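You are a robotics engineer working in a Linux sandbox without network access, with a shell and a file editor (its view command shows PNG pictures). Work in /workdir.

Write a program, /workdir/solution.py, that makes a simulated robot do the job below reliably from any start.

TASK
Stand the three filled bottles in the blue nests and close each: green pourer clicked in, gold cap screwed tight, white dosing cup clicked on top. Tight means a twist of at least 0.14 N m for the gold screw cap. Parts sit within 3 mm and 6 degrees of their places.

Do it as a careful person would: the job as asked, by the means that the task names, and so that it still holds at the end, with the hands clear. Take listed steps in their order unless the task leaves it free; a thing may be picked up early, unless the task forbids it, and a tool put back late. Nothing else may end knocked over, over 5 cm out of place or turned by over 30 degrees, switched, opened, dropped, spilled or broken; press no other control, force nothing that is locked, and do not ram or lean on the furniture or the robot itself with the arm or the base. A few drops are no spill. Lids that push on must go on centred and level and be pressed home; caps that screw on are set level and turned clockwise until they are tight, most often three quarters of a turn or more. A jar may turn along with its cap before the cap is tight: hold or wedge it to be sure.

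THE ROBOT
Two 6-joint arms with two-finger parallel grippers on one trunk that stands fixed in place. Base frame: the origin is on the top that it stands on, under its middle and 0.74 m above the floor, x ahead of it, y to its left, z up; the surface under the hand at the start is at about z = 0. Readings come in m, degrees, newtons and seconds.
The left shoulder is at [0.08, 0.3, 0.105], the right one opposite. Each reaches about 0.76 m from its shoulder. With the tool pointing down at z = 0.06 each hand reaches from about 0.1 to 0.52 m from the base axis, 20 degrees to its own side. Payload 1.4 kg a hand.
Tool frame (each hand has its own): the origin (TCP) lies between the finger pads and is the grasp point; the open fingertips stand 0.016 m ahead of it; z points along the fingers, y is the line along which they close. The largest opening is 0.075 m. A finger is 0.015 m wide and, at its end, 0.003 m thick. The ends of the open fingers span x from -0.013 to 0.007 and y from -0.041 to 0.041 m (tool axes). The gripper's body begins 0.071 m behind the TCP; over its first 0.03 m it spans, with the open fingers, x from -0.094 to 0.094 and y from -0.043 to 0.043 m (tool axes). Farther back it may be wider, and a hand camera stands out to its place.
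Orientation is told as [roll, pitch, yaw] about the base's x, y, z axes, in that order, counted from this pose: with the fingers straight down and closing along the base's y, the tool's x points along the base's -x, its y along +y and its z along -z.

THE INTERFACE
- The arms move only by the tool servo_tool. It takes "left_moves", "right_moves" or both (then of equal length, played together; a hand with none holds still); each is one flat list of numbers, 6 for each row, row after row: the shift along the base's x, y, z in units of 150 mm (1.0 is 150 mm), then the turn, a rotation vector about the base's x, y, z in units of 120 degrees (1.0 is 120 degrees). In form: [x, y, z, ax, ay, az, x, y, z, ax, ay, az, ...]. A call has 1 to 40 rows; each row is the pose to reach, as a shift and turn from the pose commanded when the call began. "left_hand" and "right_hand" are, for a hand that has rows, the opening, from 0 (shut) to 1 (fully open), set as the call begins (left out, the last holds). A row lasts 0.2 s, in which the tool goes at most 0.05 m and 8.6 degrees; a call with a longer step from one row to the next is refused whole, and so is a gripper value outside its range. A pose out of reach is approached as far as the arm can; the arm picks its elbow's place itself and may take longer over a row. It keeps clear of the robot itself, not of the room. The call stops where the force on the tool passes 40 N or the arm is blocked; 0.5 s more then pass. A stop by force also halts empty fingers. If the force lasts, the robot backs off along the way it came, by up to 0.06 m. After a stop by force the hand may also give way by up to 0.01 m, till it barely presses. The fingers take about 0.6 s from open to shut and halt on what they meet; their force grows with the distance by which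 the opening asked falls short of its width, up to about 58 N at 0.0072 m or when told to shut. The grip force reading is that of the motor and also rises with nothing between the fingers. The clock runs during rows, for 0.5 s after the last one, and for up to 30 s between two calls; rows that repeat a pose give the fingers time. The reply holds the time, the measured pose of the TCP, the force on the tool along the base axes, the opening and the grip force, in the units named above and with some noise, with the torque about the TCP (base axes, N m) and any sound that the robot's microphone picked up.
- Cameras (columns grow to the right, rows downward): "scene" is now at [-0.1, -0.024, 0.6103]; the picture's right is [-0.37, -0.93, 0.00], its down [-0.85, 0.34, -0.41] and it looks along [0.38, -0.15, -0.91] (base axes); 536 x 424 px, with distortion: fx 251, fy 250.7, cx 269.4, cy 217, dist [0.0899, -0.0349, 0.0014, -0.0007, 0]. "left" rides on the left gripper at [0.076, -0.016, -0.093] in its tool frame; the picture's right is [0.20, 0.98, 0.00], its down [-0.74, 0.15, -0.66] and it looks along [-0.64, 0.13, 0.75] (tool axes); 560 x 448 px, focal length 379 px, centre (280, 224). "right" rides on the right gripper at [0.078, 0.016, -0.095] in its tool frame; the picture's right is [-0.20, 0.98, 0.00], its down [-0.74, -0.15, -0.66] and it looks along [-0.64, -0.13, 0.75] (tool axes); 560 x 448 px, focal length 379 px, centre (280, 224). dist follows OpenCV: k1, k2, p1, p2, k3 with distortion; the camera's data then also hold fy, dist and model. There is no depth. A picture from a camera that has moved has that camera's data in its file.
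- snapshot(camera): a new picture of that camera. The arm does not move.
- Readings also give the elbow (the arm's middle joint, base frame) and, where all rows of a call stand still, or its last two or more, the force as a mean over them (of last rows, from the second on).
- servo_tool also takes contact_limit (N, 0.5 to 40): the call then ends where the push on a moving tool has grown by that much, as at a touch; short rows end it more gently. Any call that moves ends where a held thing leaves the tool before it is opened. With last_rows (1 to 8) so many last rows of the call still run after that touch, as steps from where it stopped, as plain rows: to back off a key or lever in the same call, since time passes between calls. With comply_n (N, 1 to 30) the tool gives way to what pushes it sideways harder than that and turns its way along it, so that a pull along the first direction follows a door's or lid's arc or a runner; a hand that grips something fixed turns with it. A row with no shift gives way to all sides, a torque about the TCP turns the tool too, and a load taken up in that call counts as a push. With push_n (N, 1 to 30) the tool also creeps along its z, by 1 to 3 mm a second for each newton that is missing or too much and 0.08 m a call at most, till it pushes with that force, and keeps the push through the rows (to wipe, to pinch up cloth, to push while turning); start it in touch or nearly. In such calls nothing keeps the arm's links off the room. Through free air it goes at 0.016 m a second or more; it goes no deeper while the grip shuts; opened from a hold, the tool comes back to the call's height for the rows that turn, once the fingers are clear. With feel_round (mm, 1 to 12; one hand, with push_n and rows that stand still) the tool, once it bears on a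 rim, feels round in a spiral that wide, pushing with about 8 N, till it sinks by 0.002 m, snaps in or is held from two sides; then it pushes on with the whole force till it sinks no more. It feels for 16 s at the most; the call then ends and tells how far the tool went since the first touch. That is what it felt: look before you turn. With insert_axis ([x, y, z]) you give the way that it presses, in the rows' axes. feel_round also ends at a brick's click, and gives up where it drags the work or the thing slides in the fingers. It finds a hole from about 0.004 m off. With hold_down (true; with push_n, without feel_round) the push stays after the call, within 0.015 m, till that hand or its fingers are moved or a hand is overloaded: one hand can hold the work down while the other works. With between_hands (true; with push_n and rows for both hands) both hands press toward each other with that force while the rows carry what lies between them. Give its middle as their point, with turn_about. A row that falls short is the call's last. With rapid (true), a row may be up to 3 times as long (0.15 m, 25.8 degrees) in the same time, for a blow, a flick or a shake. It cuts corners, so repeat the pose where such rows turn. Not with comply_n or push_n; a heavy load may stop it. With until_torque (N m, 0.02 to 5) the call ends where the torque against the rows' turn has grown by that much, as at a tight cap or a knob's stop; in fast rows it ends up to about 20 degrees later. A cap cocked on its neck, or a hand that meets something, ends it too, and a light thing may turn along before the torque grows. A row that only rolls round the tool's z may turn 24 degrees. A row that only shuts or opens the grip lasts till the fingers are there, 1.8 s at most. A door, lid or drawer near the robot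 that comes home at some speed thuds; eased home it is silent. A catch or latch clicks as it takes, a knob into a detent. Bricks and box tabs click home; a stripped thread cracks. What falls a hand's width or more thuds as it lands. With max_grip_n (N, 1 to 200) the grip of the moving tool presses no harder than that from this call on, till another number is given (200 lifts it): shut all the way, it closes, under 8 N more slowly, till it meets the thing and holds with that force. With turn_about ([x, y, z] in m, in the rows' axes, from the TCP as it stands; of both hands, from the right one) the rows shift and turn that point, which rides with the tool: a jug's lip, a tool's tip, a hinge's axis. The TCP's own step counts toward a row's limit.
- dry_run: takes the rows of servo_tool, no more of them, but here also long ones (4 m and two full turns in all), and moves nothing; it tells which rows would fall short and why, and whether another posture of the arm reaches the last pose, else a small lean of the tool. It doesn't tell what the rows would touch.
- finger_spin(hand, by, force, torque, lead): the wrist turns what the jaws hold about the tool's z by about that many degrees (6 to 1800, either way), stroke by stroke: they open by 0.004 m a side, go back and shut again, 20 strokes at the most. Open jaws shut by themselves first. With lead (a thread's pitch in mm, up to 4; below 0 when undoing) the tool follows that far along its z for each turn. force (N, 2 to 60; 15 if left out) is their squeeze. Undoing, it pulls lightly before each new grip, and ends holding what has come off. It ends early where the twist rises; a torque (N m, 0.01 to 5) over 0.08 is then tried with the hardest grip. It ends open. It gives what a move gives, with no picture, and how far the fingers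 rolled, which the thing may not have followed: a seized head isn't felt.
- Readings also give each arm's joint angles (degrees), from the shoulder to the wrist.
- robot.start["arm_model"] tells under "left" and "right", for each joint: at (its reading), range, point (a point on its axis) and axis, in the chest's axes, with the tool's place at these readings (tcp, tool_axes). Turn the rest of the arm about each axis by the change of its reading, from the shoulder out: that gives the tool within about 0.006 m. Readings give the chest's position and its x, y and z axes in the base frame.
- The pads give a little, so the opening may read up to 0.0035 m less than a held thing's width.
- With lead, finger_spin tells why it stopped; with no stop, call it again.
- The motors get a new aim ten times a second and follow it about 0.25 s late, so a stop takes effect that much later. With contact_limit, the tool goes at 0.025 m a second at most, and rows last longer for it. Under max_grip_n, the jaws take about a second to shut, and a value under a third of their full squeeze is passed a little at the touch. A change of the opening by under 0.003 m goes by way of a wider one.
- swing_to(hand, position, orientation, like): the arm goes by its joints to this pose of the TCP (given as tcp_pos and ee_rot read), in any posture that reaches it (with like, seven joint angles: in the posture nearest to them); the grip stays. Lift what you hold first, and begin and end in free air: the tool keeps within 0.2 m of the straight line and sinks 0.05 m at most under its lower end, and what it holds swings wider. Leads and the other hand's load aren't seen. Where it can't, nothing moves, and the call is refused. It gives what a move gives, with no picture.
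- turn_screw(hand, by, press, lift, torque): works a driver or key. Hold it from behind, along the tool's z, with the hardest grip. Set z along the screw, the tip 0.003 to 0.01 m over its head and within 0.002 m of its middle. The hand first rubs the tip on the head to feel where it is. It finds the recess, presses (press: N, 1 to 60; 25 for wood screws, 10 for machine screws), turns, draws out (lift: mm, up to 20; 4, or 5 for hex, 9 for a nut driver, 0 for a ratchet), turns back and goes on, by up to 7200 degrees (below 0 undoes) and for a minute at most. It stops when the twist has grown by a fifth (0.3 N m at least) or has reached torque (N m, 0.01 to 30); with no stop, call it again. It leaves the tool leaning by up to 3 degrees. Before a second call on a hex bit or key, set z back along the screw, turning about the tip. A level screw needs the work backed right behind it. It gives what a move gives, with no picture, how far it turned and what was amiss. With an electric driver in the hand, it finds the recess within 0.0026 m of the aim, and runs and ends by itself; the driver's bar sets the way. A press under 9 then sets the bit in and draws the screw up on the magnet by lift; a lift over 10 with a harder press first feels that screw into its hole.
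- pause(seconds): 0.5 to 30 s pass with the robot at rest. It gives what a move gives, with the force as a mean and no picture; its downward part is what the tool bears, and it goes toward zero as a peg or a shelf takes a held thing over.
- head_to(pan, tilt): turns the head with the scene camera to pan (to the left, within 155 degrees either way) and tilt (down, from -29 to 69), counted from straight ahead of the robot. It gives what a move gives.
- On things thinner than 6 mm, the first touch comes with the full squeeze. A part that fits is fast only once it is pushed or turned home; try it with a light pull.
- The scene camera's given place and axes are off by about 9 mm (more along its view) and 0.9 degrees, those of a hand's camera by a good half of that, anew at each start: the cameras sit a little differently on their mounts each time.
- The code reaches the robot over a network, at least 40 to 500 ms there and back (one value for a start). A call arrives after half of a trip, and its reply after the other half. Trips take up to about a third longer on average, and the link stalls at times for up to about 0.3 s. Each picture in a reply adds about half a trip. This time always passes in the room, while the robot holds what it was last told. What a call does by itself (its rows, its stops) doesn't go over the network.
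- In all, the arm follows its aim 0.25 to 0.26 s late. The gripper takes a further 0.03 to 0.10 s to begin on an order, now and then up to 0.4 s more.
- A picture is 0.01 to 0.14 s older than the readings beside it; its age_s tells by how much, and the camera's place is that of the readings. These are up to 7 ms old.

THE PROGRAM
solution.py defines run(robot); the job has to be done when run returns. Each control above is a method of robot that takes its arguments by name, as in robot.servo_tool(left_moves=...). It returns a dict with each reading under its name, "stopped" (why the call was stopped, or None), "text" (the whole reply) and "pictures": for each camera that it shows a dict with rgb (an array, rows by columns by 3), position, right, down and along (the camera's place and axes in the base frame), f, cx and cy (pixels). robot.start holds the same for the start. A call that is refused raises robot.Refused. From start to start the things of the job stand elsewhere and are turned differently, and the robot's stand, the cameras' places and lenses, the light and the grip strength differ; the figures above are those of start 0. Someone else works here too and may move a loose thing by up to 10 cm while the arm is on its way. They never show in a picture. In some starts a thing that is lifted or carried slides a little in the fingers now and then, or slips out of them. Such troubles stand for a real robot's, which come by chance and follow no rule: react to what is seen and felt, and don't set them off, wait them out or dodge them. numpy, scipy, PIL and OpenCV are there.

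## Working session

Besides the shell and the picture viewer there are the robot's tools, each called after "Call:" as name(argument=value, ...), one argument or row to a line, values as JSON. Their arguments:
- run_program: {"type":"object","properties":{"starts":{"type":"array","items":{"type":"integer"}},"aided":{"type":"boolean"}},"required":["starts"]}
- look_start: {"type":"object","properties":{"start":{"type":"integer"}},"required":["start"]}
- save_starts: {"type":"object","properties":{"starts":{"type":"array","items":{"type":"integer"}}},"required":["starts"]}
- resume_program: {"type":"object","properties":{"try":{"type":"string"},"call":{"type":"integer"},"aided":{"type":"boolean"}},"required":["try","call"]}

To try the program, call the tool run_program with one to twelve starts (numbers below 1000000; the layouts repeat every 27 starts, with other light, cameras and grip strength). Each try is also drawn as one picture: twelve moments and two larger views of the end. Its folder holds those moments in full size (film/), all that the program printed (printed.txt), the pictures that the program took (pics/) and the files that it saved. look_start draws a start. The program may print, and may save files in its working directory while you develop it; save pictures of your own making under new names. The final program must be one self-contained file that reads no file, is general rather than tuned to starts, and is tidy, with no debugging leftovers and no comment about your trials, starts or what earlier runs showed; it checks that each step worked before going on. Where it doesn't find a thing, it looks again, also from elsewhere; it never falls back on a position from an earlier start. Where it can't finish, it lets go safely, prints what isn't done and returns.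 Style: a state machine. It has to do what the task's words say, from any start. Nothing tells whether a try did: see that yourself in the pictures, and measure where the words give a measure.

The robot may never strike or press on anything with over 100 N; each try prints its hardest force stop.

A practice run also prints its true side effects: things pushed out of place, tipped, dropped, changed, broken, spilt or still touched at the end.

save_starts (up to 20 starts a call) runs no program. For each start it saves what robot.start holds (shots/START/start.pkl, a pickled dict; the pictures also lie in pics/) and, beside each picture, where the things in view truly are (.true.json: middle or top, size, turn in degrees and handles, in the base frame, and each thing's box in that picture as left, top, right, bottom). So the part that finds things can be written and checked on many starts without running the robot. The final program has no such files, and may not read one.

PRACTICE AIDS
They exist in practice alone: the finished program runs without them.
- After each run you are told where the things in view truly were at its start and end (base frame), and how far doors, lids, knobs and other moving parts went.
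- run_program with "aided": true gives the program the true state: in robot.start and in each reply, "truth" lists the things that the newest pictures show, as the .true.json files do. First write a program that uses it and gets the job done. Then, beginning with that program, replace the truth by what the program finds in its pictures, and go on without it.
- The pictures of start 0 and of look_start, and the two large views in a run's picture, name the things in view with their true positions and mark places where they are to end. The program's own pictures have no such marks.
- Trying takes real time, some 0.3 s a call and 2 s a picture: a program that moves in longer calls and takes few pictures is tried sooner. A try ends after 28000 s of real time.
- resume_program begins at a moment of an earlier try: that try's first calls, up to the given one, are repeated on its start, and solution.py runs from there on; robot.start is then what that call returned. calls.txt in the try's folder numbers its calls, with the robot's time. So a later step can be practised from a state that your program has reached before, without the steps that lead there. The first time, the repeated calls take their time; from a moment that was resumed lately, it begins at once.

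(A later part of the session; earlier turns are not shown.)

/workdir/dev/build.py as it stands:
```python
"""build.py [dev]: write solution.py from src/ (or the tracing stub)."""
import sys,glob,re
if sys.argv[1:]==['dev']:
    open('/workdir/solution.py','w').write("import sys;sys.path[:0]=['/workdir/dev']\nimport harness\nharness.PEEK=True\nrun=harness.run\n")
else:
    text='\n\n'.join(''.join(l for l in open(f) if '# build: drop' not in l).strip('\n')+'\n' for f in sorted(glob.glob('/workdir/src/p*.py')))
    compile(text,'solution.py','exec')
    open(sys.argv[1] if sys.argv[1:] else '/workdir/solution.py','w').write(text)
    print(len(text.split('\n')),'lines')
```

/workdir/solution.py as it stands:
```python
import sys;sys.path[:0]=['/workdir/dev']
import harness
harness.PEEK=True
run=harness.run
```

```bash
cd /workdir && cat src/p3_calib.py src/p4_arm.py
```

```text
from p2_vision import *  # build: drop


# ---------------------------------------------------------------- calibration and map

def camera_pose(data):
    left, _, right = np.linalg.svd(np.stack([data["right"], data["down"], data["along"]], 1))
    return np.array(data["position"], float), left @ right


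def read_pose(reply, hand):
    rot = Rotation.from_euler("xyz", reply[hand + "_ee_rot"], degrees=True).as_matrix()
    return np.array(reply[hand + "_tcp_pos"], float), rot @ TOOL_DOWN


class Calibration:
    """How the true hand and its camera differ from what the motors report.

    Values: six joint offsets, four sags under gravity, the camera's turn and shift on its mount, and the
    arm's height over the bench."""

    SPREAD = np.r_[rad([0.05, 2, 2, 2, 2, 2]), rad([1, 1, 1, 1]), rad([0.7] * 3), [0.005] * 3, 0.002]

    def __init__(self, chain, hand, start):
        self.chain = chain
        tcp, tool = read_pose(start, hand)
        place, axes = camera_pose(start["pictures"][hand])
        self.given_place, self.given_axes = tool.T @ (place - tcp), tool.T @ axes
        self.values = np.zeros(len(self.SPREAD))
        self.tips = []

    def joints_of(self, data):
        """The joint readings at which a picture was taken."""
        place, axes = camera_pose(data)
        tool = axes @ self.given_axes.T
        return self.chain.joints(place - tool @ self.given_place, tool)

    def mount(self, values=None):
        values = self.values if values is None else values
        return self.given_place + values[13:16], turn(values[10:13]) @ self.given_axes

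    def error(self, q, values=None):
        values = self.values if values is None else values
        upper, fore, hand = np.sin(q[..., 1]), np.cos(q[..., 1:3].sum(-1)) - 0.8, np.sin(q[..., 1:4].sum(-1))
        error = np.zeros_like(q) + values[:6]
        error[..., 1] += values[6] * upper + values[7] * fore
        error[..., 2] += values[8] * fore
        error[..., 3] += values[9] * hand
        return error

    def tool(self, q, values=None):
        values = self.values if values is None else values
        tcp, rot = self.chain.pose(q + self.error(q, values))
        return tcp + UP * values[16], rot

    def camera(self, q, values=None):
        (tcp, rot), (place, axes) = self.tool(q, values), self.mount(values)
        return tcp + rot @ place, rot @ axes

    def joints_for(self, tcp, rot):
        """The joint readings at which the hand truly has this pose."""
        true = self.chain.joints(tcp - UP * self.values[16], rot)
        return true - self.error(true - self.error(true))

    def to_camera(self, points, values=None):
        place, axes = self.mount(values)
        return (points - place) @ axes

    def tip_errors(self, values):
        """How far, in units of their noise, the fingertips are seen from where they should be."""
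        if not self.tips:
            return np.zeros(0)
        points = self.to_camera(np.array([point for point, _ in self.tips]), values)
        return ((points[:, :2] / points[:, 2:] - [ray[:2] for _, ray in self.tips]) / 0.0008).ravel()

    def adjust(self, things):
        """Fit the values and the things' places to all their sightings; returns each sighting's misfit."""
        fits = [fit for thing in things for fit in thing.fits]
        which = np.repeat(np.arange(len(things)), [len(thing.fits) for thing in things])
        q = np.array([fit.picture.q for fit in fits])
        seen = np.array([fit.middle for fit in fits])
        roots = np.linalg.inv(np.linalg.cholesky(np.array([fit.spread for fit in fits])))
        raised = np.outer([fit.shape.middle for fit in fits], UP)
        feet, floors = np.array([thing.foot for thing in things]), np.array([thing.shape.floor for thing in things])
        count = len(self.values)

        def errors(values):
            place, axes = self.camera(q, values)
            whiten = roots @ np.swapaxes(axes, 1, 2)
            return apply(whiten, feet[which] + raised - place) - apply(roots, seen), whiten

        for softness in (1e3, 1e2, 9, 9, 9):
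            error, whiten = errors(self.values)
            tips = self.tip_errors(self.values)
            nudged = self.values + 1e-6 * np.eye(count)
            slopes = np.zeros((len(which), 3, count + feet.size))
            slopes[..., :count] = np.stack([(errors(values)[0] - error) / 1e-6 for values in nudged], -1)
            for axis in range(3):
                slopes[np.arange(len(which)), :, count + 3 * which + axis] = whiten[..., axis]
            weight = 1 / np.sqrt(1 + np.sum(error ** 2, 1) / softness)
            slopes = (slopes * weight[:, None, None]).reshape(-1, slopes.shape[-1])
            tip_slopes = np.stack([(self.tip_errors(values) - tips) / 1e-6 for values in nudged], -1)
            lift = feet[:, 2] - floors
            firmness = np.c_[np.ones((len(feet), 2)), 1 / (0.0003 ** 2 + lift ** 2 / softness)].ravel()
            firmness = np.r_[self.SPREAD ** -2, firmness]
            normal = slopes.T @ slopes + np.diag(firmness)
            pull = slopes.T @ (error * weight[:, None]).ravel() + firmness * np.r_[self.values, np.outer(lift, UP).ravel()]
            normal[:count, :count] += tip_slopes.T @ tip_slopes
            pull[:count] += tip_slopes.T @ tips
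            step = np.linalg.solve(normal, -pull)
            self.values = self.values + step[:count]
            feet = feet + step[count:].reshape(-1, 3)
        for thing, foot in zip(things, feet):
            thing.foot = foot
        return norm(errors(self.values)[0], axis=1)

    def learn_mount(self, pictures, opening):
        """Place the camera on the hand by the two fingertips, which stay put while the background changes."""
        grey = np.median([picture.rgb.mean(2, np.float32) for picture in pictures], 0)
        for side in (1, -1):
            point = (FINGERTIP + [0, opening / 2, 0]) * [1, side, 1]
            pixel = find_fingertip(grey, pictures[0].project(self.to_camera(point)))
            if pixel is not None:
                self.tips.append((point, pictures[0].rays(pixel)))
        self.values = least_squares(lambda values: np.r_[self.tip_errors(values), values / self.SPREAD],
                                    self.values, x_scale=self.SPREAD).x

    def hide_fingers(self, picture, opening):
        fingers = [self.to_camera((piece + [0, opening / 2, 0]) * [1, side, 1]) for piece in FINGER for side in (1, -1)]
        picture.hidden = picture.covered(fingers, 3)
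        picture.hidden[int(0.89 * picture.size[1]):] = 1

    def place_of(self, fit, floor=None):
        """The foot of a fitted shape in the base frame; with a floor, the likeliest place on that."""
        place, axes = self.camera(fit.picture.q)
        foot = place + axes @ fit.middle - UP * fit.shape.middle
        if floor is None:
            return foot
        column = axes @ fit.spread @ axes[2]
        return foot + column * (floor - foot[2]) / column[2]

    def locate(self, picture, shape, foot, aside, above, hidden=None, lean=1e-5):
        """The fit of an upright shape that stands within these distances of a spot; above = 0 fixes its height."""
        place, axes = self.camera(picture.q)
        spans = (axes * [[aside], [aside], [above]])[:3 if above else 2]
        rough = scan(picture, shape, (foot - place) @ axes, axes[2], spans, hidden)
        return Fit(picture, shape, rough, axes[2], hidden, level=not above, lean=lean)

    def stands(self, fit, slack):
        """Whether the fit's size agrees, within a share of its distance, with a thing on its usual floor."""
        return fit.good() and norm(self.place_of(fit) - self.place_of(fit, fit.shape.floor)) < slack * norm(fit.middle)

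    def detect(self, picture, slack):
        """Fits of the upright things in a picture; where two claim the same spot, the better one."""
        place, axes = self.camera(picture.q)
        fits = [Fit(picture, shape, foot, axes[2], reaches=(6, 4, 2.5, 2))
                for shape in SHAPES.values() for foot in notice(picture, shape, axes[2], place[2], shape.floor)]
        kept = []
        for fit in sorted(fits, key=lambda fit: -fit.match):
            apart = [norm(unit(fit.middle) - unit(other.middle)) * norm(fit.middle) for other in kept]
            if self.stands(fit, slack) and min(apart, default=1) > 0.012:
                kept.append(fit)
        return kept


class Thing:
    """Something that stands on the bench or in the tray, with the fits that tell where."""

    def __init__(self, shape, foot):
        self.shape, self.kind, self.foot = shape, shape.kind, foot
        self.fits, self.doubt, self.gone = [], 0, False
        self.stack = []


def gather(calibration, fits, things, gate):
    """Add each fit to the thing that it shows, or to a new one."""
    for fit in fits:
        foot = calibration.place_of(fit, fit.shape.floor)
        near = [thing for thing in things
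                if thing.kind == fit.shape.kind and not thing.gone and norm((thing.foot - foot)[:2]) < gate]
        if not near:
            near = [Thing(fit.shape, foot)]
            things += near
        min(near, key=lambda thing: norm(thing.foot - foot)).fits.append(fit)


def map_out(calibration, pictures):
    """Calibrate the arm on a series of overlapping pictures, and return the things that they show."""
    things, fits = [], []
    for picture in pictures:
        found = calibration.detect(picture, 0.15)
        picture.release()
        fits.append(found)
        gather(calibration, [fit for fit in found if fit.match > 0.75], things, 0.025)
        if any(len(thing.fits) > 1 for thing in things):
            calibration.adjust(things)
    for slack, gate in ((0.08, 0.018), (0.06, 0.012)):
        things = []
        for picture, found in zip(pictures, fits):
            up = calibration.camera(picture.q)[1][2]
            found[:] = [Fit(picture, fit.shape, fit.foot, up, reaches=(3, 2)) for fit in found]
            picture.release()
            gather(calibration, [fit for fit in found if calibration.stands(fit, slack)], things, gate)
        if things:
            calibration.adjust(things)
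    return things
from p3_calib import *  # build: drop


# ---------------------------------------------------------------- moving

FULL_OPENING = 0.075
RING, CRUISE = 0.2, 0.17  # radius and height at which the hand swings round its base


class Halt(Exception):
    """A move ended early or could not be made."""


class Arm:
    """One arm. Poses are true ones, as the calibration has them; joint vectors are the motors' readings."""

    def __init__(self, robot, hand):
        self.robot, self.hand, self.chain = robot, hand, Chain(hand)
        self.calibration = Calibration(self.chain, hand, robot.start)
        self.snaps = 0
        self.read(robot.start)
        self.aim, self.trim = self.q, np.zeros(6)

    def read(self, reply):
        self.q = self.chain.joints(*read_pose(reply, self.hand))
        self.opening = reply[self.hand + "_opening"]
        self.wrench = np.r_[reply[self.hand + "_wrist_force"], reply[self.hand + "_wrist_torque"]]
        self.snaps += len(re.findall(r"heard:.*(?:snap|click)", reply.get("text", "")))

    @property
    def pose(self):
        return self.calibration.tool(self.q)

    def snapshot(self):
        data = self.robot.snapshot(camera=self.hand)["pictures"][self.hand]
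        picture = Picture(data)
        picture.q = self.calibration.joints_of(data)
        self.calibration.hide_fingers(picture, self.opening)
        return picture

    def rows(self, path):
        (start, facing), (places, rots) = self.chain.pose(self.aim), self.chain.pose(np.asarray(path))
        rows = np.c_[(places - start) / 0.15, turn_between(rots, facing) / rad(120)]
        return {self.hand + "_moves": rows.ravel().tolist()}

    def paced(self, path, step, angle):
        """How many steps of this length or angle each point of a path of joint vectors lies from its start."""
        places, rots = self.chain.pose(path)
        turns = norm(turn_between(rots[1:], rots[:-1]), axis=1)
        return np.r_[0, np.cumsum(np.maximum(norm(np.diff(places, axis=0), axis=1) / step, turns / angle) + 1e-9)]

    def play(self, path, step=0.03):
        """Go through the joint vectors, easing in and out, at most step metres a row."""
        path = finer(np.vstack([self.aim, path]))
        if not np.isfinite(path).all():
            raise Halt("a pose is out of reach")
        marks = self.paced(path, step, rad(8))
        pieces = int(marks[-1] / 25) + 1
        ease = np.linspace(0, 1, int(1.5 * marks[-1] / pieces) + 2)[1:]
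        for piece in range(pieces):
            rows = along(path, marks, (piece + ease ** 2 * (3 - 2 * ease)) * marks[-1] / pieces)
            self.send(np.vstack([rows, rows[-1]]))

    def send(self, path, **options):
        """One call. A stop leaves the aim where the tool is; a row out of reach leaves it as near as it came."""
        reply = self.robot.servo_tool(**self.rows(path), **options)
        self.read(reply)
        before, self.aim = np.vstack([self.aim, path]), path[-1]
        if reply["stopped"]:
            self.aim, self.trim = self.q, np.zeros(6)
            raise Halt(reply["stopped"])
        short = re.search(r"out of reach.*?\(row (\d+):.*?short by ([\d.]+) m and ([\d.]+)", reply["text"])
        if short:
            ends = before[int(short[1]) - 1:][:2]
            missed = max(float(short[2]) / 0.004, float(short[3])) / self.paced(ends, 0.004, rad(1))[-1]
            self.aim = ends[1] + (ends[0] - ends[1]) * min(missed, 1)
            if self.paced(np.array([self.aim, path[-1]]), 0.012, rad(6))[-1] > 1:
                raise Halt("a pose is out of reach")

    def grip(self, opening, force=None):
        options = {self.hand + "_hand": min(opening / FULL_OPENING, 1.0)}
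        if force:
            options["max_grip_n"] = force
        self.send([self.aim] * (6 if force else 3), **options)

    def allowed(self, path):
        """Which of at most 40 joint vectors the robot would reach, going through them in turn."""
        path = np.asarray(path)
        reached = np.cumprod(within_limits(path, rad(0.8))) > 0
        if reached.any():
            try:
                text = self.robot.dry_run(**self.rows(path[reached]))["text"]
            except self.robot.Refused:
                return reached & False
            for rows in re.findall(r"fall short: rows? ([\d, ]+)", text):
                reached[[int(row) - 1 for row in re.findall(r"\d+", rows)]] = False
        return reached

    def first_refused(self, path):
        """The first joint vector on the way through a path that the robot would not reach, or None."""
        path = finer(np.vstack([self.aim, path]))
        marks = self.paced(path, 0.02, rad(10))
        rows = along(path, marks, np.linspace(0, marks[-1], min(int(marks[-1]) + 3, 41))[1:])
        return next(iter(rows[~self.allowed(rows)]), None)

    def travel(self, legs, step=0.03):
        """Play free moves; where the arm comes to rest then tells what it has really been told."""
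        self.trim = np.zeros(6)
        for leg in legs:
            self.play(leg, step)
            self.aim = self.aim + 0.3 * (self.q - self.aim)

    def loaded(self, tcp, rot, force):
        """The aim at which the soft joints hold the tool in this pose and press with this force."""
        q = self.calibration.joints_for(tcp, rot)
        return q + self.trim + self.chain.jacobian(q)[:, :3] @ force / JOINT_STIFFNESS

    def move(self, tcp, rot, force=(0, 0, 0), step=0.01):
        self.play([self.loaded(tcp, rot, force)], step)

    def settle(self, tcp, rot, tolerance=0.0005):
        """Move to a pose in free air, and trim the aim until the readings agree with it."""
        self.move(tcp, rot)
        for _ in range(3):
            if norm((self.pose[0] - tcp) * [1, 1, 0.5]) < tolerance:
                return
            self.correct(tcp, rot)
            self.move(tcp, rot)

    def correct(self, tcp, rot):
        self.trim = np.clip(self.trim + self.calibration.joints_for(tcp, rot) - self.q, -rad(2), rad(2))

    def reach(self, tcp, rot, most_lean=0.0):
        """Joints for poses, the tool leaning outward as little as it must; NaN where that isn't enough."""
        tcp, rot = np.asarray(tcp), np.asarray(rot)
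        swing = about(2, self.chain.bearing(tcp)[1])
        best = np.full(np.broadcast_shapes(tcp.shape[:-1], rot.shape[:-2]) + (6,), np.nan)
        for lean in np.arange(most_lean, -1e-9, -rad(2)):
            q = self.calibration.joints_for(tcp, swing @ about(1, -lean) @ np.swapaxes(swing, -1, -2) @ rot)
            best = np.where(within_limits(q)[..., None], q, best)
        return best


def finer(path, angle=rad(3)):
    counts = np.nan_to_num(np.abs(np.diff(path, axis=0)).max(1) / angle).astype(int) + 1
    return np.vstack([path[:1]] + [np.linspace(a, b, n + 1)[1:] for a, b, n in zip(path, path[1:], counts)])


def along(path, marks, wanted):
    return np.stack([np.interp(wanted, marks, joint) for joint in path.T], -1)


# ---------------------------------------------------------------- keeping clear

# Spheres (x, y, z, radius) in the right tool's axes; for the fingers, y counts from the pad's face.
FINGER_SPHERES = np.array([(1, 2, 11, 6), (-1, 3, -4, 9), (-8, 7, -24, 15), (-17, 12, -52, 22)]) * 1e-3
HAND_SPHERES = np.array([(x, y, -96, 26) for x in (-74, -44, -14) for y in (-24, 24)]
                        + [(82, 16, -100, 24), (40, 10, -110, 24), (-44, 0, -130, 38), (-44, 0, -170, 38)]) * 1e-3
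MAST_FOOT, MAST_TOP, MAST_RADIUS = np.array([0.043, 0.0, 0.0]), np.array([-0.205, 0.0, 0.6]), 0.02
LANDMARKS = np.array([(0, 0, 0), (80, 0, -90), (-90, 0, -90)]) * 1e-3  # points that tell two poses of a hand apart


class Planner:
    """Finds ways for an arm among upright cylinders, each (x, y, radius, top), and past the robot's mast."""

    def __init__(self, arm, cylinders, opening, load=()):
        self.arm, self.chain, self.refused = arm, arm.chain, []
        fixed = [(0, 0, 0.048, 0.06), (*(self.chain.base[:2] * [1, -1]), 0.07, 0.45)]
        self.cylinders = np.array(list(cylinders) + fixed)
        fingers = [(FINGER_SPHERES + [0, opening / 2, 0, 0]) * [1, side, 1, 1] for side in (1, -1)]
        self.spheres = np.vstack([*fingers, HAND_SPHERES * [1, -self.chain.side, 1, 1], np.reshape(load, (-1, 4))])

    def clearance(self, path):
        """The least gap along a path of joint vectors; -1 if a part of it is out of reach."""
        return self.gaps(finer(np.asarray(path), rad(2))).min() if np.isfinite(path).all() else -1.0

    def gaps(self, q):
        """For each joint vector, the gap to the things, to the mast, and to poses that the robot has refused."""
        tcp, rot = self.arm.calibration.tool(q)
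        (_, elbow, wrist, centre), frames = self.chain.links(q + self.arm.calibration.error(q))
        links = [elbow * share + wrist * (1 - share) for share in np.linspace(0, 1, 6)] + [centre + 0.064 * frames[2][..., 0]]
        centres = np.concatenate([tcp[:, None] + self.spheres[:, :3] @ np.swapaxes(rot, 1, 2), np.stack(links, 1)], 1)
        radii = np.r_[self.spheres[:, 3], np.full(len(links), 0.036)]
        aside = norm(centres[..., None, :2] - self.cylinders[:, :2], axis=-1) - self.cylinders[:, 2]
        over = centres[..., 2:] - self.cylinders[:, 3]
        things = np.hypot(np.maximum(aside, 0), np.maximum(over, 0)).min(-1)
        mast = norm(np.cross(centres - MAST_FOOT, unit(MAST_TOP - MAST_FOOT)), axis=-1) - MAST_RADIUS
        gaps = (np.minimum(things, mast) - radii).min(-1)
        if self.refused:
            apart = norm(self.landmarks(q)[:, None] - self.landmarks(np.array(self.refused)), axis=-1)
            gaps = np.minimum(gaps, apart.max(-1).min(-1) - 0.01)
        return gaps

    def landmarks(self, q):
        tcp, rot = self.chain.pose(q)
        return tcp[:, None] + LANDMARKS @ np.swapaxes(rot, 1, 2)

    def waypoints(self, ends, pitch):
        """Joints of places at about cruising height: all round the arm's base, and in a fan out to each end."""
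        spots = list(product((0.15, 0.18, RING, 0.24), rad(np.arange(-135, 136, 15)), [CRUISE], rad([-90, -45, 0, 45, 90])))
        for tcp, rot in zip(*self.arm.calibration.tool(ends)):
            radius, azimuth = self.chain.bearing(tcp)
            turns = [wrap(yaw_of(rot) - azimuth), *rad([-90, 0, 90])]
            radii = [radius, radius + 0.02] + list(np.arange(RING, radius - 0.02, 0.04))
            spots += product(radii, azimuth + rad(np.arange(-30, 31, 10)), (CRUISE, CRUISE - 0.025), turns)
        radius, azimuth, height, turned = np.array(spots).T
        q = self.arm.reach(self.chain.polar(radius, azimuth, height), tool_down(azimuth + turned, pitch), rad(16))
        return q[np.isfinite(q[:, 0])]

    def route(self, goal, then=(), pitch=0.0):
        """Joint vectors that lead to the goal's with as much room as there is, such that the robot will go along
        them and on through then; or None."""
        ends = np.array([self.arm.q, goal])
        nodes = np.vstack([ends, self.waypoints(ends, pitch)])
        for _ in range(6):
            gaps, way = self.gaps(nodes), None
            for wanted in (0.016, 0.005):
                if way is None:
                    usable = (gaps > wanted) | (np.arange(len(nodes)) < 2)
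                    way = self.shortest(nodes[usable], np.minimum(gaps[usable] - 0.003, wanted))
            if way is None:
                break
            refused = self.arm.first_refused([*way, *then])
            if refused is None:
                return way
            ending = self.landmarks(finer(np.array([goal, *then])))
            if norm(ending - self.landmarks(refused[None]), axis=-1).max(-1).min() < 0.02:
                break
            self.refused.append(refused)
        return None

    def shortest(self, nodes, needed):
        """A* from node 0 to node 1. Long swings are made near the base, where nothing tall and unmapped stands."""
        places = self.arm.calibration.tool(nodes)[0]
        radius, azimuth = self.chain.bearing(places)

        def effort(a):
            return norm(places - places[a], axis=1) + 0.04 * np.abs(nodes[:, 5] - nodes[a, 5])

        ahead, came, queue = 1.8 * effort(1), {}, [(0.0, 0.0, 0, 0)]
        for _ in range(1500):
            while queue and queue[0][3] in came:
                heapq.heappop(queue)
            if not queue:
                break
            _, spent, before, node = heapq.heappop(queue)
            if node and self.clearance(nodes[[before, node]]) < min(needed[before], needed[node]):
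                continue
            came[node] = before
            if node == 1:
                way = [1]
                while came[way[0]]:
                    way.insert(0, came[way[0]])
                return nodes[way]
            outer = np.maximum(radius, radius[node])
            low = np.maximum(CRUISE - 0.02 - np.minimum(places[:, 2], places[node, 2]), 0)
            cost = spent + effort(node) + 0.03 + 25 * low * norm((places - places[node])[:, :2], axis=1)
            for other in np.flatnonzero((outer < 0.245) | (outer * np.abs(azimuth - azimuth[node]) < 0.12)):
                if other not in came:
                    heapq.heappush(queue, (cost[other] + ahead[other], cost[other], node, other))
        return None
```

```bash
cd /workdir && sed -n 1,330p src/p5_job.py
```

```text
from p4_arm import *  # build: drop


# ---------------------------------------------------------------- the job

class Part:
    """How a kind of part is handled. Lengths are in mm: the TCP's height over the foot and the width when
    held, and the foot's height where it first touches its place, where it has gone in, and where it ends."""

    def __init__(self, name, kind, hold, width, entry, inside, seat, squeeze, press, snaps=False):
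        self.name, self.kind, self.shape = name, kind, CLOSE_SHAPES[kind]
        self.lean, self.slide = (rad(1), 0.02) if kind == "bottle" else (1e-5, 0.0)
        self.hold, self.width, self.entry, self.inside, self.seat = np.array([hold, width, entry, inside, seat]) * 1e-3
        self.squeeze, self.press, self.snaps = squeeze, press, snaps


STEPS = [Part("bottle", "bottle", 50, 34, 32, 17, 8, squeeze=30, press=2),
         Part("pourer", "pourer", 28, 20.2, 101, 97.5, 92, squeeze=30, press=11, snaps=True),
         Part("screw cap", "cap", 22, 26.6, 110, 96.5, 94, squeeze=200, press=4),
         Part("dosing cup", "cup", 22, 33, 113.5, 94, 89.5, squeeze=30, press=15, snaps=True)]
BOTTLE, POURER, CAP, CUP = STEPS
CAP_HOME = 0.0895
SNUG, TIGHT = 0.22, 0.32  # N m, well over the twist asked for because the reading is rough
CAP_PRESS, WEDGE_PUSH, WEDGE_LEAN = 20, 15, rad(4.5)
NESTS = 3
# Turns of the hand at a nest. The handy ones leave the most room between the hand and the arm's own base.
HANDY_TURNS, ODD_TURNS = (15, 22, 27, 32, 38), (0, -15, 50, -30, 65, -50, 80, -70)
# Offsets in mm, along the hand's x and y, at which a part that stays on the rim is tried again.
PECKS = np.array([(0, 0), (0, 0), (1.3, 0), (-1.3, 0), (0, 1.2), (0, -1.2), (2.6, 0), (-2.6, 0)]) * 1e-3
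# Views as (radius, azimuth, height, hand's turn, pitch), for the right arm; they mirror for the left.
SURVEY = ([(0.19, azimuth, 0.165, 0, 0) for azimuth in np.linspace(-95, 95, 9)]
          + [(0.21, azimuth, 0.16, -80, 0) for azimuth in (70, 35, 0, -35)]
          + [(0.21, azimuth, 0.16, 80, 0) for azimuth in (-70, -35, 0, 35)]
          + [(0.21, 35, 0.19, 20, -15), (0.21, -50, 0.19, -20, -15)])
SEARCH = [(radius, azimuth, height, turned, pitch) for azimuth in range(-105, 106, 15)
          for radius, height, turned, pitch in ((0.2, 0.19, 0, -15), (0.17, 0.16, 0, 0))] + SURVEY[9:17]


class Lost(Exception):
    """The part is no longer in the hand."""


class Held:
    """A part in the hand: its foot and axis in the camera's axes, kept up to date from pictures."""

    def __init__(self, part, arm, fit, pitch):
        self.part, self.arm, self.calibration, self.pitch = part, arm, arm.calibration, pitch
        self.foot, self.axis = fit.foot, fit.axis

    @property
    def middle(self):
        return self.foot + self.axis * self.part.shape.middle

    def in_tool(self):
        place, axes = self.calibration.mount()
        return place + axes @ self.foot, axes @ self.axis

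    def spheres(self):
        """The room that the part takes, with some to spare below it in case it slides."""
        (foot, axis), shape = self.in_tool(), self.part.shape
        lowest = 0.6 * shape.radius - max(self.part.hold + self.part.slide - foot[2], 0) * (self.part.slide > 0)
        return [(*(foot + axis * z), shape.radius) for z in np.arange(lowest, shape.height, 0.015)]

    def gauge(self, picture):
        """Follow any sliding or tipping in the fingers; false if the part isn't seen."""
        shape, (across, between, _) = self.part.shape, self.calibration.mount()[1]

        def look(tilt, slide):
            axis = turn(between * tilt) @ self.axis
            foot = self.middle - axis * (shape.middle + 0.6 * slide)
            spans = np.array([slide * axis, 0.4 * slide * across, 0.0015 * between])
            return Fit(picture, shape, scan(picture, shape, foot, axis, spans), axis, lean=self.part.lean)

        fit = look(0, 0.008)
        if fit.match < (0.92 if self.part is BOTTLE else 0.6) or norm(fit.foot - self.foot) > 0.003:
            tilts = rad([0, -3, 3, -6, 6, -9, 9, -12, 12]) if self.part is BOTTLE else [0]
            fit = max([fit] + [look(tilt, self.part.hold * 0.5) for tilt in tilts], key=lambda fit: round(fit.match * 25))
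        trace(self, "gauge", fit)  # build: drop
        if fit.match < 0.35:
            return False
        shift, ray = fit.foot - self.foot, unit(self.middle)
        deeper = ray * (shift @ ray)
        slid = norm(shift - 0.65 * deeper) > 0.0008
        self.foot, self.axis = fit.foot if slid else fit.foot - deeper, fit.axis
        return True

    def pose(self, foot, yaw, most_lean=rad(6)):
        """The tool's pose that stands the part on this spot: upright, or leaning as little as the wrist allows."""
        own_foot, axis = self.in_tool()
        upright = tool_down(yaw, self.pitch)
        upright = turn(np.cross(upright @ axis, UP)) @ upright
        hinge = about(2, self.arm.chain.bearing(foot)[1])[:, 1]
        rots = turn(-np.outer(np.linspace(0, most_lean, 13), hinge)) @ upright
        places = foot - rots @ own_foot
        best = np.argmax(within_limits(self.calibration.joints_for(places, rots)))
        return places[best], rots[best]

    @property
    def height(self):
        tcp, rot = self.arm.pose
        return (tcp + rot @ self.in_tool()[0])[2]


class Job:
    """The state machine. Each state is a method that returns the next one, or None at the end."""

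    def __init__(self, robot):
        self.arms = [Arm(robot, hand) for hand in ("right", "left")]
        self.arms.sort(key=lambda arm: -blue_near(robot.start["pictures"]["scene"], arm.chain))
        self.things, self.nests, self.notes = [], [], []
        self.part = self.target = self.source = self.nest = self.spot = self.held = self.yaw = self.pitch = None
        self.felt_home, self.attempts, self.turns_left = False, 0, 0.0
        self.tries = {part: 0 for part in STEPS}
        self.given_up = set()

    @property
    def arm(self):
        return self.arms[0]

    @property
    def calibration(self):
        return self.arm.calibration

    def run(self):
        state, mishaps = self.survey, 0
        while state and mishaps < 25:
            try:
                trace(self, state)  # build: drop
                state = state()
            except (Halt, Lost) as trouble:
                print(f"{state.__name__}: {trouble}")
                state, mishaps = self.recover, mishaps + 1
        self.report()

    # ------------------------------------------------------------ knowledge

    def loose(self, kind=None):
        return [thing for thing in self.things if not thing.gone and thing.kind != "nest" and kind in (None, thing.kind)]

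    def open_nests(self, part):
        return [nest for nest in self.nests if len(nest.stack) == STEPS.index(part) and nest not in self.given_up]

    def planner(self, opening, without=None):
        cylinders = [(*thing.foot[:2], thing.shape.radius, thing.foot[2] + thing.shape.height)
                     for thing in self.loose() + self.nests if thing is not without]
        cylinders += [(*nest.foot[:2], 0.018, nest.stack[-1].seat + nest.stack[-1].shape.height)
                      for nest in self.nests if nest.stack and nest is not without]
        return Planner(self.arm, cylinders, opening, self.held.spheres() if self.held else ())

    def observe(self):
        """Take a picture and bring the map up to date with it; things that should show but don't are dropped."""
        picture = self.arm.snapshot()
        fits = [fit for fit in self.calibration.detect(picture, 0.06) if fit.shape.kind == "nest" or all(
            norm((self.calibration.place_of(fit) - nest.foot)[:2]) > 0.03 for nest in self.nests)]
        gather(self.calibration, fits, self.things, 0.01)
        place, axes = self.calibration.camera(picture.q)
        standing = [(thing.foot, thing.shape) for thing in self.loose()]
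        standing += [(nest.foot + UP * done.seat, done.shape) for nest in self.nests for done in nest.stack]
        for thing in self.loose():
            core = (solid(thing.shape.core, thing.foot, UP) - place) @ axes
            if thing.fits[-1].picture is picture:
                thing.doubt = 0
            elif 0.05 < core[:, 2].min() < 0.4 and picture.shows(picture.project(core)).mean() > 0.95:
                nearer = [(solid(np.concatenate(shape.bulk), foot, UP) - place) @ axes for foot, shape in standing
                          if norm(foot - place) < norm(thing.foot - place) - 0.005]
                hidden = picture.covered([body for body in nearer if body[:, 2].min() > 0.02])
                thing.doubt += picture.shows(picture.project(core), hidden).mean() > 0.9
                thing.gone = thing.doubt >= min(len(thing.fits), 2)
        self.calibration.adjust(self.things)
        picture.release()
        return picture

    def find_place(self, picture):
        """The point on the bench under the middle of the nest, or of the bottle in it; None if that doesn't show."""
        calibration, nest = self.calibration, self.nest
        place, axes = calibration.camera(picture.q)
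        parts = STEPS[:STEPS.index(self.part) + (not self.held)]
        bodies = [[(solid(piece, nest.foot + UP * z, UP) - place) @ axes for piece in part.shape.bulk
                   for z in (part.seat, min(part.seat, CAP_HOME))] for part in parts]
        in_hand = [solid(piece, self.held.foot, self.held.axis) for piece in self.part.shape.bulk] if self.held else []
        fit = calibration.locate(picture, nest.shape, nest.foot, 0.006, 0.003, picture.covered(sum(bodies, in_hand), 4))
        foot = calibration.place_of(fit)
        trace(self, "target", fit, foot)  # build: drop
        seen = fit.match * fit.seen > 0.25
        if self.part is BOTTLE:
            return foot if seen else None
        foot, seat = foot if seen else nest.foot, UP * BOTTLE.seat
        fit = calibration.locate(picture, SHOULDER_RING, foot + seat, 0.006, 0, picture.covered(sum(bodies[1:], in_hand), 4))
        trace(self, "target", fit, calibration.place_of(fit))  # build: drop
        return calibration.place_of(fit) - seat if fit.match * fit.seen > 0.17 else None

    # ------------------------------------------------------------ moves

    def view(self, arm, radius, azimuth, height, turned, pitch):
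        azimuth, turned = rad(azimuth) * -arm.chain.side, rad(turned) * -arm.chain.side
        return arm.reach(arm.chain.polar(radius, azimuth, height), tool_down(azimuth + turned, rad(pitch)), rad(12))

    def go(self, goal, then=(), opening=None):
        """Travel to the goal's joints if there is a clear way there, and on through then; false if not."""
        legs = self.planner(opening or self.arm.opening).route(goal, then, self.held.pitch if self.held else 0.0)
        if legs is None:
            return False
        if opening:
            self.arm.grip(opening)
        self.arm.travel([[q] for q in legs], 0.022 if self.held else 0.035)
        return True

    def rise(self, height):
        """Straight up, as far toward this height as the arm gets."""
        tcp, rot = self.arm.pose
        heights = np.linspace(0, max(height - tcp[2], 0), 9)[1:]
        column = self.arm.reach(tcp + np.outer(heights, UP), rot, rad(12))
        column = column[np.cumprod(np.isfinite(column[:, 0])) > 0]
        if len(column):
            self.arm.play(column + self.arm.trim, 0.015)

    def check_grip(self):
        if self.arm.opening < self.held.part.width - 0.006:
            self.held = None
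            raise Lost(f"the {self.part.name} has left the hand")

    # ------------------------------------------------------------ states

    def survey(self):
        """Look round with the arm next to the nests, which also calibrates it."""
        for arm in self.arms:
            azimuth = deg(arm.chain.bearing(arm.pose[0])[1]) * -arm.chain.side
            arm.travel([[self.view(arm, arm.chain.bearing(arm.pose[0])[0], azimuth, 0.15, 0, 0)],
                        [self.view(arm, 0.19, azimuth, 0.165, 0, 0)]])
        for _ in self.arms:
            arm, idle = self.arms
            idle.travel([[self.view(idle, 0.19, -75, 0.165, 0, 0)]])
            pictures = []
            for view in SURVEY:
                arm.travel([[self.view(arm, *view)]], 0.035)
                pictures.append(arm.snapshot())
            arm.calibration.learn_mount(pictures, arm.opening)
            for picture in pictures:
                arm.calibration.hide_fingers(picture, arm.opening)
            self.things = map_out(arm.calibration, pictures)
            self.nests = sorted((thing for thing in self.things if thing.kind == "nest"), key=lambda nest: -len(nest.fits))[:NESTS]
            if len(self.nests) > 1:
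                break
            self.arms.reverse()
        return self.choose

    def choose(self):
        """Settle on the next kind of part and the one of them to take."""
        self.nests += [thing for thing in self.things if thing.kind == "nest" and thing not in self.nests][:NESTS - len(self.nests)]
        self.part, self.nest = next((part for part in STEPS if self.open_nests(part)), None), None
        if self.part is None:
            return self.withdraw
        self.tries[self.part] += 1
        if self.tries[self.part] > 12:
            self.given_up.update(self.open_nests(self.part))
            return self.choose
        return self.search if self.lacking() else self.approach

    def lacking(self):
        return len(self.nests) < NESTS or len(self.loose(self.part.kind)) < len(self.open_nests(self.part))

    def search(self):
        """Look from more places, beginning near where such a part was last seen, until none is missing."""
        missed = [thing for thing in self.things if thing.kind == self.part.kind]
        last = self.target.foot if self.target in missed else missed[0].foot if missed else self.arm.pose[0]
        azimuth = deg(self.arm.chain.bearing(last)[1]) * -self.arm.chain.side
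        for view in sorted(SEARCH, key=lambda view: abs(view[1] + 0.5 * view[3] - azimuth)):
            if self.go(self.view(self.arm, *view), opening=FULL_OPENING):
                self.observe()
                if not self.lacking():
                    break
        if not self.loose(self.part.kind):
            self.given_up.update(self.open_nests(self.part))
            return self.choose
        return self.approach

    def column(self, foot, yaw, pitch):
        """Joints from above a part down to the grasp."""
        heights = self.part.hold + np.linspace(0.075 if self.part is BOTTLE else 0.06, 0, 7)
        return self.arm.reach(foot + np.outer(heights, UP), tool_down(yaw, pitch), rad(12))

    def grasps(self, thing):
        """Ways to take a thing, each (cost, yaw, pitch): upright fingers and wide gaps are best."""
        planner = self.planner(self.part.width + 0.026, without=thing)
        radius, azimuth = self.arm.chain.bearing(thing.foot)
        farther = self.arm.chain.polar(radius + 0.006, azimuth, thing.foot[2] + self.part.hold + 0.004)
        ways = []
        for pitch in (0, -10, -20, -30, -40):
            for turned in range(-105, 106, 15):
                yaw = azimuth + rad(turned)
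                if np.isfinite(self.arm.reach(farther, tool_down(yaw, rad(pitch)))).all():
                    gap = planner.clearance(self.column(thing.foot, yaw, rad(pitch)))
                    if gap > 0.003:
                        ways.append((3 * abs(pitch) + 0.25 * abs(turned) + 4e3 * max(0.015 - gap, 0), yaw, rad(pitch)))
        return ways

    def approach(self):
        """Go above the part that is easiest to take, and look at it."""
        ways = [(cost + 200 * self.arm.chain.bearing(thing.foot)[0] + 60 * thing.doubt + 60 / len(thing.fits), yaw, pitch, thing)
                for thing in self.loose(self.part.kind) for cost, yaw, pitch in self.grasps(thing)]
        for _, self.yaw, self.pitch, self.target in sorted(ways, key=lambda way: way[0])[:40]:
            column = self.column(self.target.foot, self.yaw, self.pitch)
            if self.go(column[0], column[1:], self.part.width + 0.026):
                break
        else:
            raise Halt(f"no clear way to a {self.part.name}")
        picture = self.observe()
        if self.target.fits[-1].picture is not picture:
            self.target.gone = True
            return self.choose
        return self.pick

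    def pick(self):
        """Come down round the part and take it."""
        arm, thing = self.arm, self.target
        foot = self.calibration.place_of(thing.fits[-1], thing.shape.floor)
        column = self.column(foot, self.yaw, self.pitch)
        if self.planner(arm.opening, without=thing).clearance(column) < 0.002:
            return self.choose
        arm.play(column, 0.015)
        thing.gone, self.source = True, foot
        return self.grasp(foot)

    def grasp(self, foot):
        """With the fingers round the part: centre on it by eye, grip it, note how it sits in the hand, and lift."""
        part, arm = self.part, self.arm
        fit = self.calibration.locate(arm.snapshot(), part.shape, foot, 0.008, 0.006)
        trace(self, "grasp", fit, foot)  # build: drop
        if fit.match < 0.5:
            self.rise(foot[2] + part.hold + 0.07)
```

```bash
cd /workdir && sed -n 331,640p src/p5_job.py
```

```text
            return self.choose
        foot = self.calibration.place_of(fit)
        arm.settle(foot + UP * part.hold, tool_down(self.yaw, self.pitch), 0.0008)
        arm.grip(0, part.squeeze)
        fit = self.calibration.locate(arm.snapshot(), part.shape, foot, 0.005, 0.003, lean=part.lean)
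        trace(self, "gripped", fit, foot)  # build: drop
        if fit.match < 0.3 or abs(arm.opening - part.width) > 0.003:
            raise Lost(f"the {part.name} isn't properly in the fingers")
        self.held = Held(part, arm, fit, self.pitch)
        self.rise(foot[2] + part.hold + part.slide + 0.07)
        return self.carry

    def carry(self):
        """Take the part to just above a nest that waits for it, with the hand turned so that it has room there."""
        part, arm, chain = self.part, self.arm, self.arm.chain
        self.check_grip()
        nests = sorted(self.open_nests(part), key=lambda nest: chain.bearing(nest.foot)[0], reverse=bool(self.held.pitch))
        for self.nest in nests:
            radius, azimuth = chain.bearing(self.nest.foot)
            planner = self.planner(part.width + 0.014, without=self.nest)
            for inward, turns in ((0.012, HANDY_TURNS), (0.008, HANDY_TURNS), (0.004, HANDY_TURNS), (0.0, HANDY_TURNS + ODD_TURNS)):
                for turned in turns:
                    self.yaw = azimuth + rad(turned) * chain.side
                    feet = [(radius, part.entry + part.slide + 0.012, 12), (radius, part.entry + 0.003, 6),
                            (radius - inward, part.entry, 12), (radius - inward, part.seat, 3)]
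                    path = np.array([arm.reach(*self.held.pose(chain.polar(r, azimuth, z), self.yaw, rad(lean)))
                                     for r, z, lean in feet])
                    if planner.clearance(path) > 0.005 and self.go(path[0], path[1:]):
                        return self.insert
        return self.set_down

    def align(self, peck):
        """Bring the part's foot just over its place, going by pictures that show both; returns that place."""
        spot = None
        for _ in range(4):
            self.check_grip()
            picture = self.arm.snapshot()
            found = self.find_place(picture) if self.held.gauge(picture) else None
            if found is None:
                break
            spot = found + tool_down(self.yaw)[:, :2] @ peck
            tcp, rot = self.held.pose(spot + UP * (self.part.entry + 0.003), self.yaw)
            trace(self, "align", tcp)  # build: drop
            if norm((tcp - self.arm.pose[0]) * [1, 1, 0.3]) < 0.0006:
                break
            self.arm.settle(tcp, rot, 0.0004)
        return spot

    def lower(self, spot):
        """Let the part down in steps, wiggling it where it catches; true once it has gone in."""
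        part, arm, held = self.part, self.arm, self.held
        height, wiggles, snaps = part.entry, 2, arm.snaps

        def caught():
            lag = held.height - spot[2] - height
            return arm.snaps == snaps and height + lag > part.inside and lag > max(0.002, 0.005 - 0.001 * arm.wrench[2])

        while height > part.seat - 0.001 and arm.snaps == snaps:
            height = max(height - 0.0045, part.seat - 0.001)
            arm.move(*held.pose(spot + UP * height, self.yaw), step=0.004)
            trace(self, "lower", height, spot)  # build: drop
            while caught():
                if not wiggles:
                    return False
                wiggles -= 1
                self.wiggle(np.r_[spot[:2], held.height - 0.004])
                trace(self, "wiggled", height, spot)  # build: drop
        return held.height - spot[2] < part.inside + 0.003 or arm.snaps > snaps

    def wiggle(self, foot):
        """Twist the lightly pressed part to and fro while its foot goes round a small spiral."""
        share = np.linspace(0, 1, 25)[1:]
        spiral = 0.003 * np.sin(np.pi * share)[:, None] * np.c_[np.cos(4 * np.pi * share), np.sin(4 * np.pi * share), 0 * share]
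        for twist in rad([8, 4, 0]):
            yaws = self.yaw - twist * np.sin(6 * np.pi * share)
            path = [self.arm.loaded(*self.held.pose(foot + offset, yaw), np.zeros(3)) for offset, yaw in zip(spiral, yaws)]
            if self.arm.allowed(path).all():
                return self.arm.send(path + path[-1:])

    def insert(self):
        """Put the part in its place and press it home; where it stays on the rim, lift it and try again."""
        part, arm, snaps = self.part, self.arm, self.arm.snaps
        for peck in PECKS:
            spot = self.align(peck)
            if spot is not None and self.lower(spot):
                break
            arm.move(*self.held.pose(self.nest.foot + UP * (part.entry + 0.012), self.yaw, rad(12)))
        else:
            return self.set_down
        for strength in (1, 1.6)[:1 + part.snaps]:
            if arm.snaps == snaps:
                self.press(self.held.pose(spot + UP * part.seat, self.yaw), part.press * strength)
        self.felt_home, self.attempts = part is BOTTLE or part.snaps and arm.snaps > snaps, 0
        arm.grip(part.width + 0.016)
        self.held = None
        return self.inspect

    def press(self, pose, force):
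        """Press down with this force from the height at which the tool is, then ease off."""
        for push in (force, force, 0):
            self.arm.move(np.r_[pose[0][:2], self.arm.pose[0][2]], pose[1], -UP * push, 0.005)
            trace(self, "pressed", push / 1e3, self.nest.foot)  # build: drop

    def sight_on_nest(self):
        """The place under the part that is on the nest and the height of its foot, or None if it doesn't show."""
        part, picture = self.part, self.arm.snapshot()
        spot, shape = self.find_place(picture), MOUNTED_SHAPES[part.kind]
        if spot is None:
            return None
        fit = self.calibration.locate(picture, shape, spot + UP * (part.seat + 0.004), 0.004, 0.01)
        eye = self.calibration.camera(picture.q)[0]
        ray = self.calibration.place_of(fit) + UP * shape.middle - eye
        foot = eye + ray * ((spot - eye)[:2] @ ray[:2]) / (ray[:2] @ ray[:2]) - UP * shape.middle
        trace(self, "mounted", fit, foot, spot)  # build: drop
        if fit.match < 0.5:
            return None
        return spot, (self.calibration.place_of(fit) if part is BOTTLE else foot)[2] - spot[2]

    def inspect(self):
        """Look at the part on the nest, and see to whatever it still needs."""
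        part, arm = self.part, self.arm
        self.rise(part.seat + part.shape.height + 0.028)
        sight = self.sight_on_nest()
        for height in (0.03, 0.045):
            if sight is None:
                above = self.nest.foot + UP * (part.seat + part.shape.height + height)
                arm.travel([[arm.reach(above, tool_down(self.yaw), rad(12))]])
                sight = self.sight_on_nest()
        if sight is None:
            if self.felt_home and part.snaps:
                self.nest.stack.append(part)
            return self.choose
        self.spot, height = sight
        self.attempts += 1
        home = CAP_HOME if part is CAP else part.seat
        if self.felt_home and height < home + (0.006 if part is BOTTLE else 0.003):
            self.nest.stack.append(part)
        elif self.attempts > 5:
            self.given_up.add(self.nest)
        elif height > part.inside + 0.003:
            arm.move(self.spot + UP * (height + part.hold), tool_down(self.yaw))
            self.pitch = 0.0
            return self.grasp(self.spot + UP * height)
        elif part is CAP:
            self.turns_left = (height - CAP_HOME) / 0.003
            return self.screw
        else:
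            return self.press_home
        return self.choose

    def press_home(self):
        """Press the part down with the fingertips."""
        part, arm, snaps = self.part, self.arm, self.arm.snaps
        tcp, rot = self.spot + UP * (part.seat + part.shape.height + 0.016), tool_down(self.yaw)
        arm.settle(tcp + UP * 0.012, rot)
        arm.grip(0.014)
        arm.move(tcp, rot, step=0.004)
        self.press((tcp, rot), 2 if part is BOTTLE else 14 + 5 * self.attempts)
        self.felt_home = arm.snaps > snaps or part is BOTTLE or self.attempts > 2
        arm.move(tcp + UP * 0.012, rot)
        arm.grip(part.width + 0.016)
        return self.inspect

    def screwing_aim(self, yaw, load=0.0, side=0, inward=0.0):
        """The aim for a hand at the cap; a load of 1 presses on it, and side (1 or -1) then leans it toward one finger,
        to wedge the bottle in its nest. The hand keeps a little away from the arm's base, where room is scarce."""
        outward = unit((self.spot - self.arm.chain.base) * [1, 1, 0])
        sideways = tool_down(yaw)[:, 1] * side * load
        tcp = self.spot + UP * (CAP_HOME + CAP.hold + 0.002) + 0.009 * sideways + (0.002 - inward) * outward
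        rot = turn(np.cross(UP, sideways) * WEDGE_LEAN) @ tool_down(yaw)
        return self.arm.loaded(tcp, rot, WEDGE_PUSH * sideways + load * (2 * outward - CAP_PRESS * UP))

    def stroke_range(self, side):
        """The highest and lowest yaw of the longest stroke that the hand can get to and make."""
        turns = rad(np.arange(0, 200, 5))
        for inward in (0.003, 0.001):
            usable = []
            for sense in (-1, 1):
                free, *pressed = (self.arm.allowed([self.screwing_aim(yaw, load, side, inward) for yaw in self.yaw + sense * turns])
                                  for load in (0, 0.4, 1))
                usable = np.r_[usable[:0:-1], np.cumprod(free) * np.all(pressed, 0)]
            yaws = self.yaw + np.r_[-turns[:0:-1], turns]
            firsts, ends = np.flatnonzero(np.diff(np.r_[0, usable, 0])).reshape(-1, 2).T
            high, low = max(zip(yaws[ends - 1], yaws[firsts]), key=lambda span: span[0] - span[1], default=(self.yaw,) * 2)
            trace(self, "range", high, low)  # build: drop
            if high - low > rad(28):
                break
        return high, low

    def screw(self):
        """Turn the cap down stroke by stroke, pressing so that the bottle stays put."""
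        self.arm.settle(self.spot + UP * (CAP_HOME + CAP.hold + 0.002), tool_down(self.yaw), 0.0008)
        high, low = self.stroke_range(0)
        wanted = np.clip(self.turns_left, 0, 1.5) * 2 * np.pi
        strokes = int(np.ceil(wanted / max(high - low, rad(10))))
        for _ in range(strokes):
            angle = min(wanted / strokes, high - low)
            self.stroke((high + low + angle) / 2, angle)
        return self.tighten

    def tighten(self):
        """Wedge the bottle and turn on until the twist rises; a last short stroke makes sure."""
        azimuth = self.arm.chain.bearing(self.spot)[1]
        side, (high, low) = max(((side, self.stroke_range(side)) for side in (1, -1)), key=lambda way: way[1][0] - way[1][1])
        angle = min(high - low, rad(75))
        start = np.clip(azimuth + angle / 2, low + angle, high)
        for _ in range(int(rad(300) / max(angle, rad(20)))):
            self.felt_home = self.stroke(start, angle, side, SNUG)
            if self.felt_home:
                start = max(self.yaw, min(low + rad(35), high))
                self.stroke(start, min(start - low, rad(35)), side, TIGHT)
                break
        return self.inspect

    def stroke(self, start, angle, side=0, twist=None):
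        """Grip the cap at the start yaw, turn it clockwise and let go; true if the twist rose to the one given."""
        arm, tight = self.arm, False
        arm.play([self.screwing_aim(yaw) for yaw in np.linspace(self.yaw, start, 30)])
        self.yaw = start
        arm.grip(0, CAP.squeeze)
        if abs(arm.opening - CAP.width) > 0.003:
            raise Lost("the screw cap isn't between the fingers")
        arm.play([self.screwing_aim(start, 1, side)], 0.012)
        trace(self, "turned", side)  # build: drop
        path = [self.screwing_aim(yaw, 1, side) for yaw in np.linspace(start, start - angle, int(np.clip(deg(angle) / 1.5, 8, 38)))]
        try:
            arm.send(path, until_torque=twist) if twist else arm.play(path)
        except Halt as stop:
            trace(self, "halt", str(stop))  # build: drop
            if not re.search("torque|twist", str(stop)):
                raise
            tight = True
        self.yaw = start + wrap(yaw_of(arm.pose[1]) - start + angle / 2) - angle / 2
        trace(self, "turned", side)  # build: drop
        arm.play([self.screwing_aim(self.yaw)], 0.012)
        arm.grip(CAP.width + 0.016)
        trace(self, "turned", 9)  # build: drop
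        return tight

    def set_down(self):
        """Stand the part on the bench again, if it was far off then nearer, to take it anew."""
        held, arm = self.held, self.arm
        azimuth = arm.chain.bearing(self.source)[1]
        spots = [arm.chain.polar(r, azimuth + rad(aside), 0) for aside in (0, 10, -10, 20, -20) for r in (0.38, 0.34, 0.3)]
        spots = [spot for spot in spots if all(norm((thing.foot - spot)[:2]) > (0.06 if thing.kind == "bottle" else 0.1)
                                               for thing in self.loose() + self.nests)]
        planner, self.nest = self.planner(held.part.width + 0.02), None
        for spot in spots if held.pitch else [self.source] + spots:
            for turned in sorted(range(-105, 106, 15), key=abs):
                tcp, rot = held.pose(spot, arm.chain.bearing(spot)[1] + rad(turned))
                column = arm.reach(tcp + np.outer(np.linspace(0.06, 0.012, 7), UP), rot, rad(12))
                if np.isfinite(arm.reach(tcp, rot)).all() and planner.clearance(column) > 0.003 and self.go(column[0], column[1:]):
                    self.yaw = arm.chain.bearing(spot)[1] + rad(turned)
                    held.gauge(arm.snapshot())
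                    tcp, rot = held.pose(spot, self.yaw)
                    arm.settle(tcp + UP * 0.012, rot, 0.001)
                    arm.move(tcp, rot, -3 * UP, 0.004)
                    arm.grip(held.part.width + 0.02)
                    self.held = None
                    self.rise(tcp[2] + 0.07)
                    self.observe()
                    return self.choose
        raise Halt("no clear way to set the part down")

    def recover(self):
        """After a mishap: take the load off, get clear, and carry on from what the hand holds."""
        arm = self.arm
        arm.play([arm.q], 0.01)
        if self.held and arm.opening < self.held.part.width - 0.006:
            self.held = None
        if not self.held:
            arm.grip(max(arm.opening, self.part.width + 0.02) if self.part else FULL_OPENING)
            arm.aim, arm.trim = arm.q, np.zeros(6)
        self.rise(0.15)
        if self.held:
            return self.carry
        if self.nest:
            self.felt_home = False
            return self.inspect
        return self.choose if self.things else self.survey

    def withdraw(self):
        azimuth = deg(self.arm.chain.bearing(self.arm.pose[0])[1]) * -self.arm.chain.side
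        self.go(self.view(self.arm, RING, min(azimuth, -60), CRUISE, 0, 0))

    def report(self):
        for number in range(NESTS):
            done = len(self.nests[number].stack) if number < len(self.nests) else 0
            if done < len(STEPS):
                self.notes.append(f"nest {number + 1} lacks its " + ", ".join(part.name for part in STEPS[done:]))
        print("Not done: " + "; ".join(self.notes) if self.notes else "All three bottles stand closed in their nests.")


def blue_near(scene, chain):
    """How many strongly blue pixels of the scene picture lie on the bench near an arm's base."""
    hue, saturation, value = cv2.split(cv2.cvtColor(scene["rgb"], cv2.COLOR_RGB2HSV))
    rows, columns = np.nonzero((hue > 97) & (hue < 116) & (saturation > 150) & (value > 90))
    place, axes = camera_pose(scene)
    rays = np.c_[(columns - scene["cx"]) / scene["f"], (rows - scene["cy"]) / scene["f"], np.ones(len(rows))] @ axes.T
    return np.sum(chain.bearing(place + rays * (0.025 - place[2]) / rays[:, 2:])[0] < 0.28)


def run(robot):
    Job(robot).run()
```

```bash
cd /workdir && export OMP_NUM_THREADS=1 && python dev/build.py && grep -n "trace\|harness\|open(" solution.py; awk 'length>140' solution.py | wc -l; cp solution.py dev/sol_030.py; rm -rf dev/src_030; cp -r src dev/src_030; df -h /workdir | tail -1; du -sh runs
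```

```text
1496 lines
0
/dev/vda        252G  3.3G   78G   4% /
1.7G	runs
```

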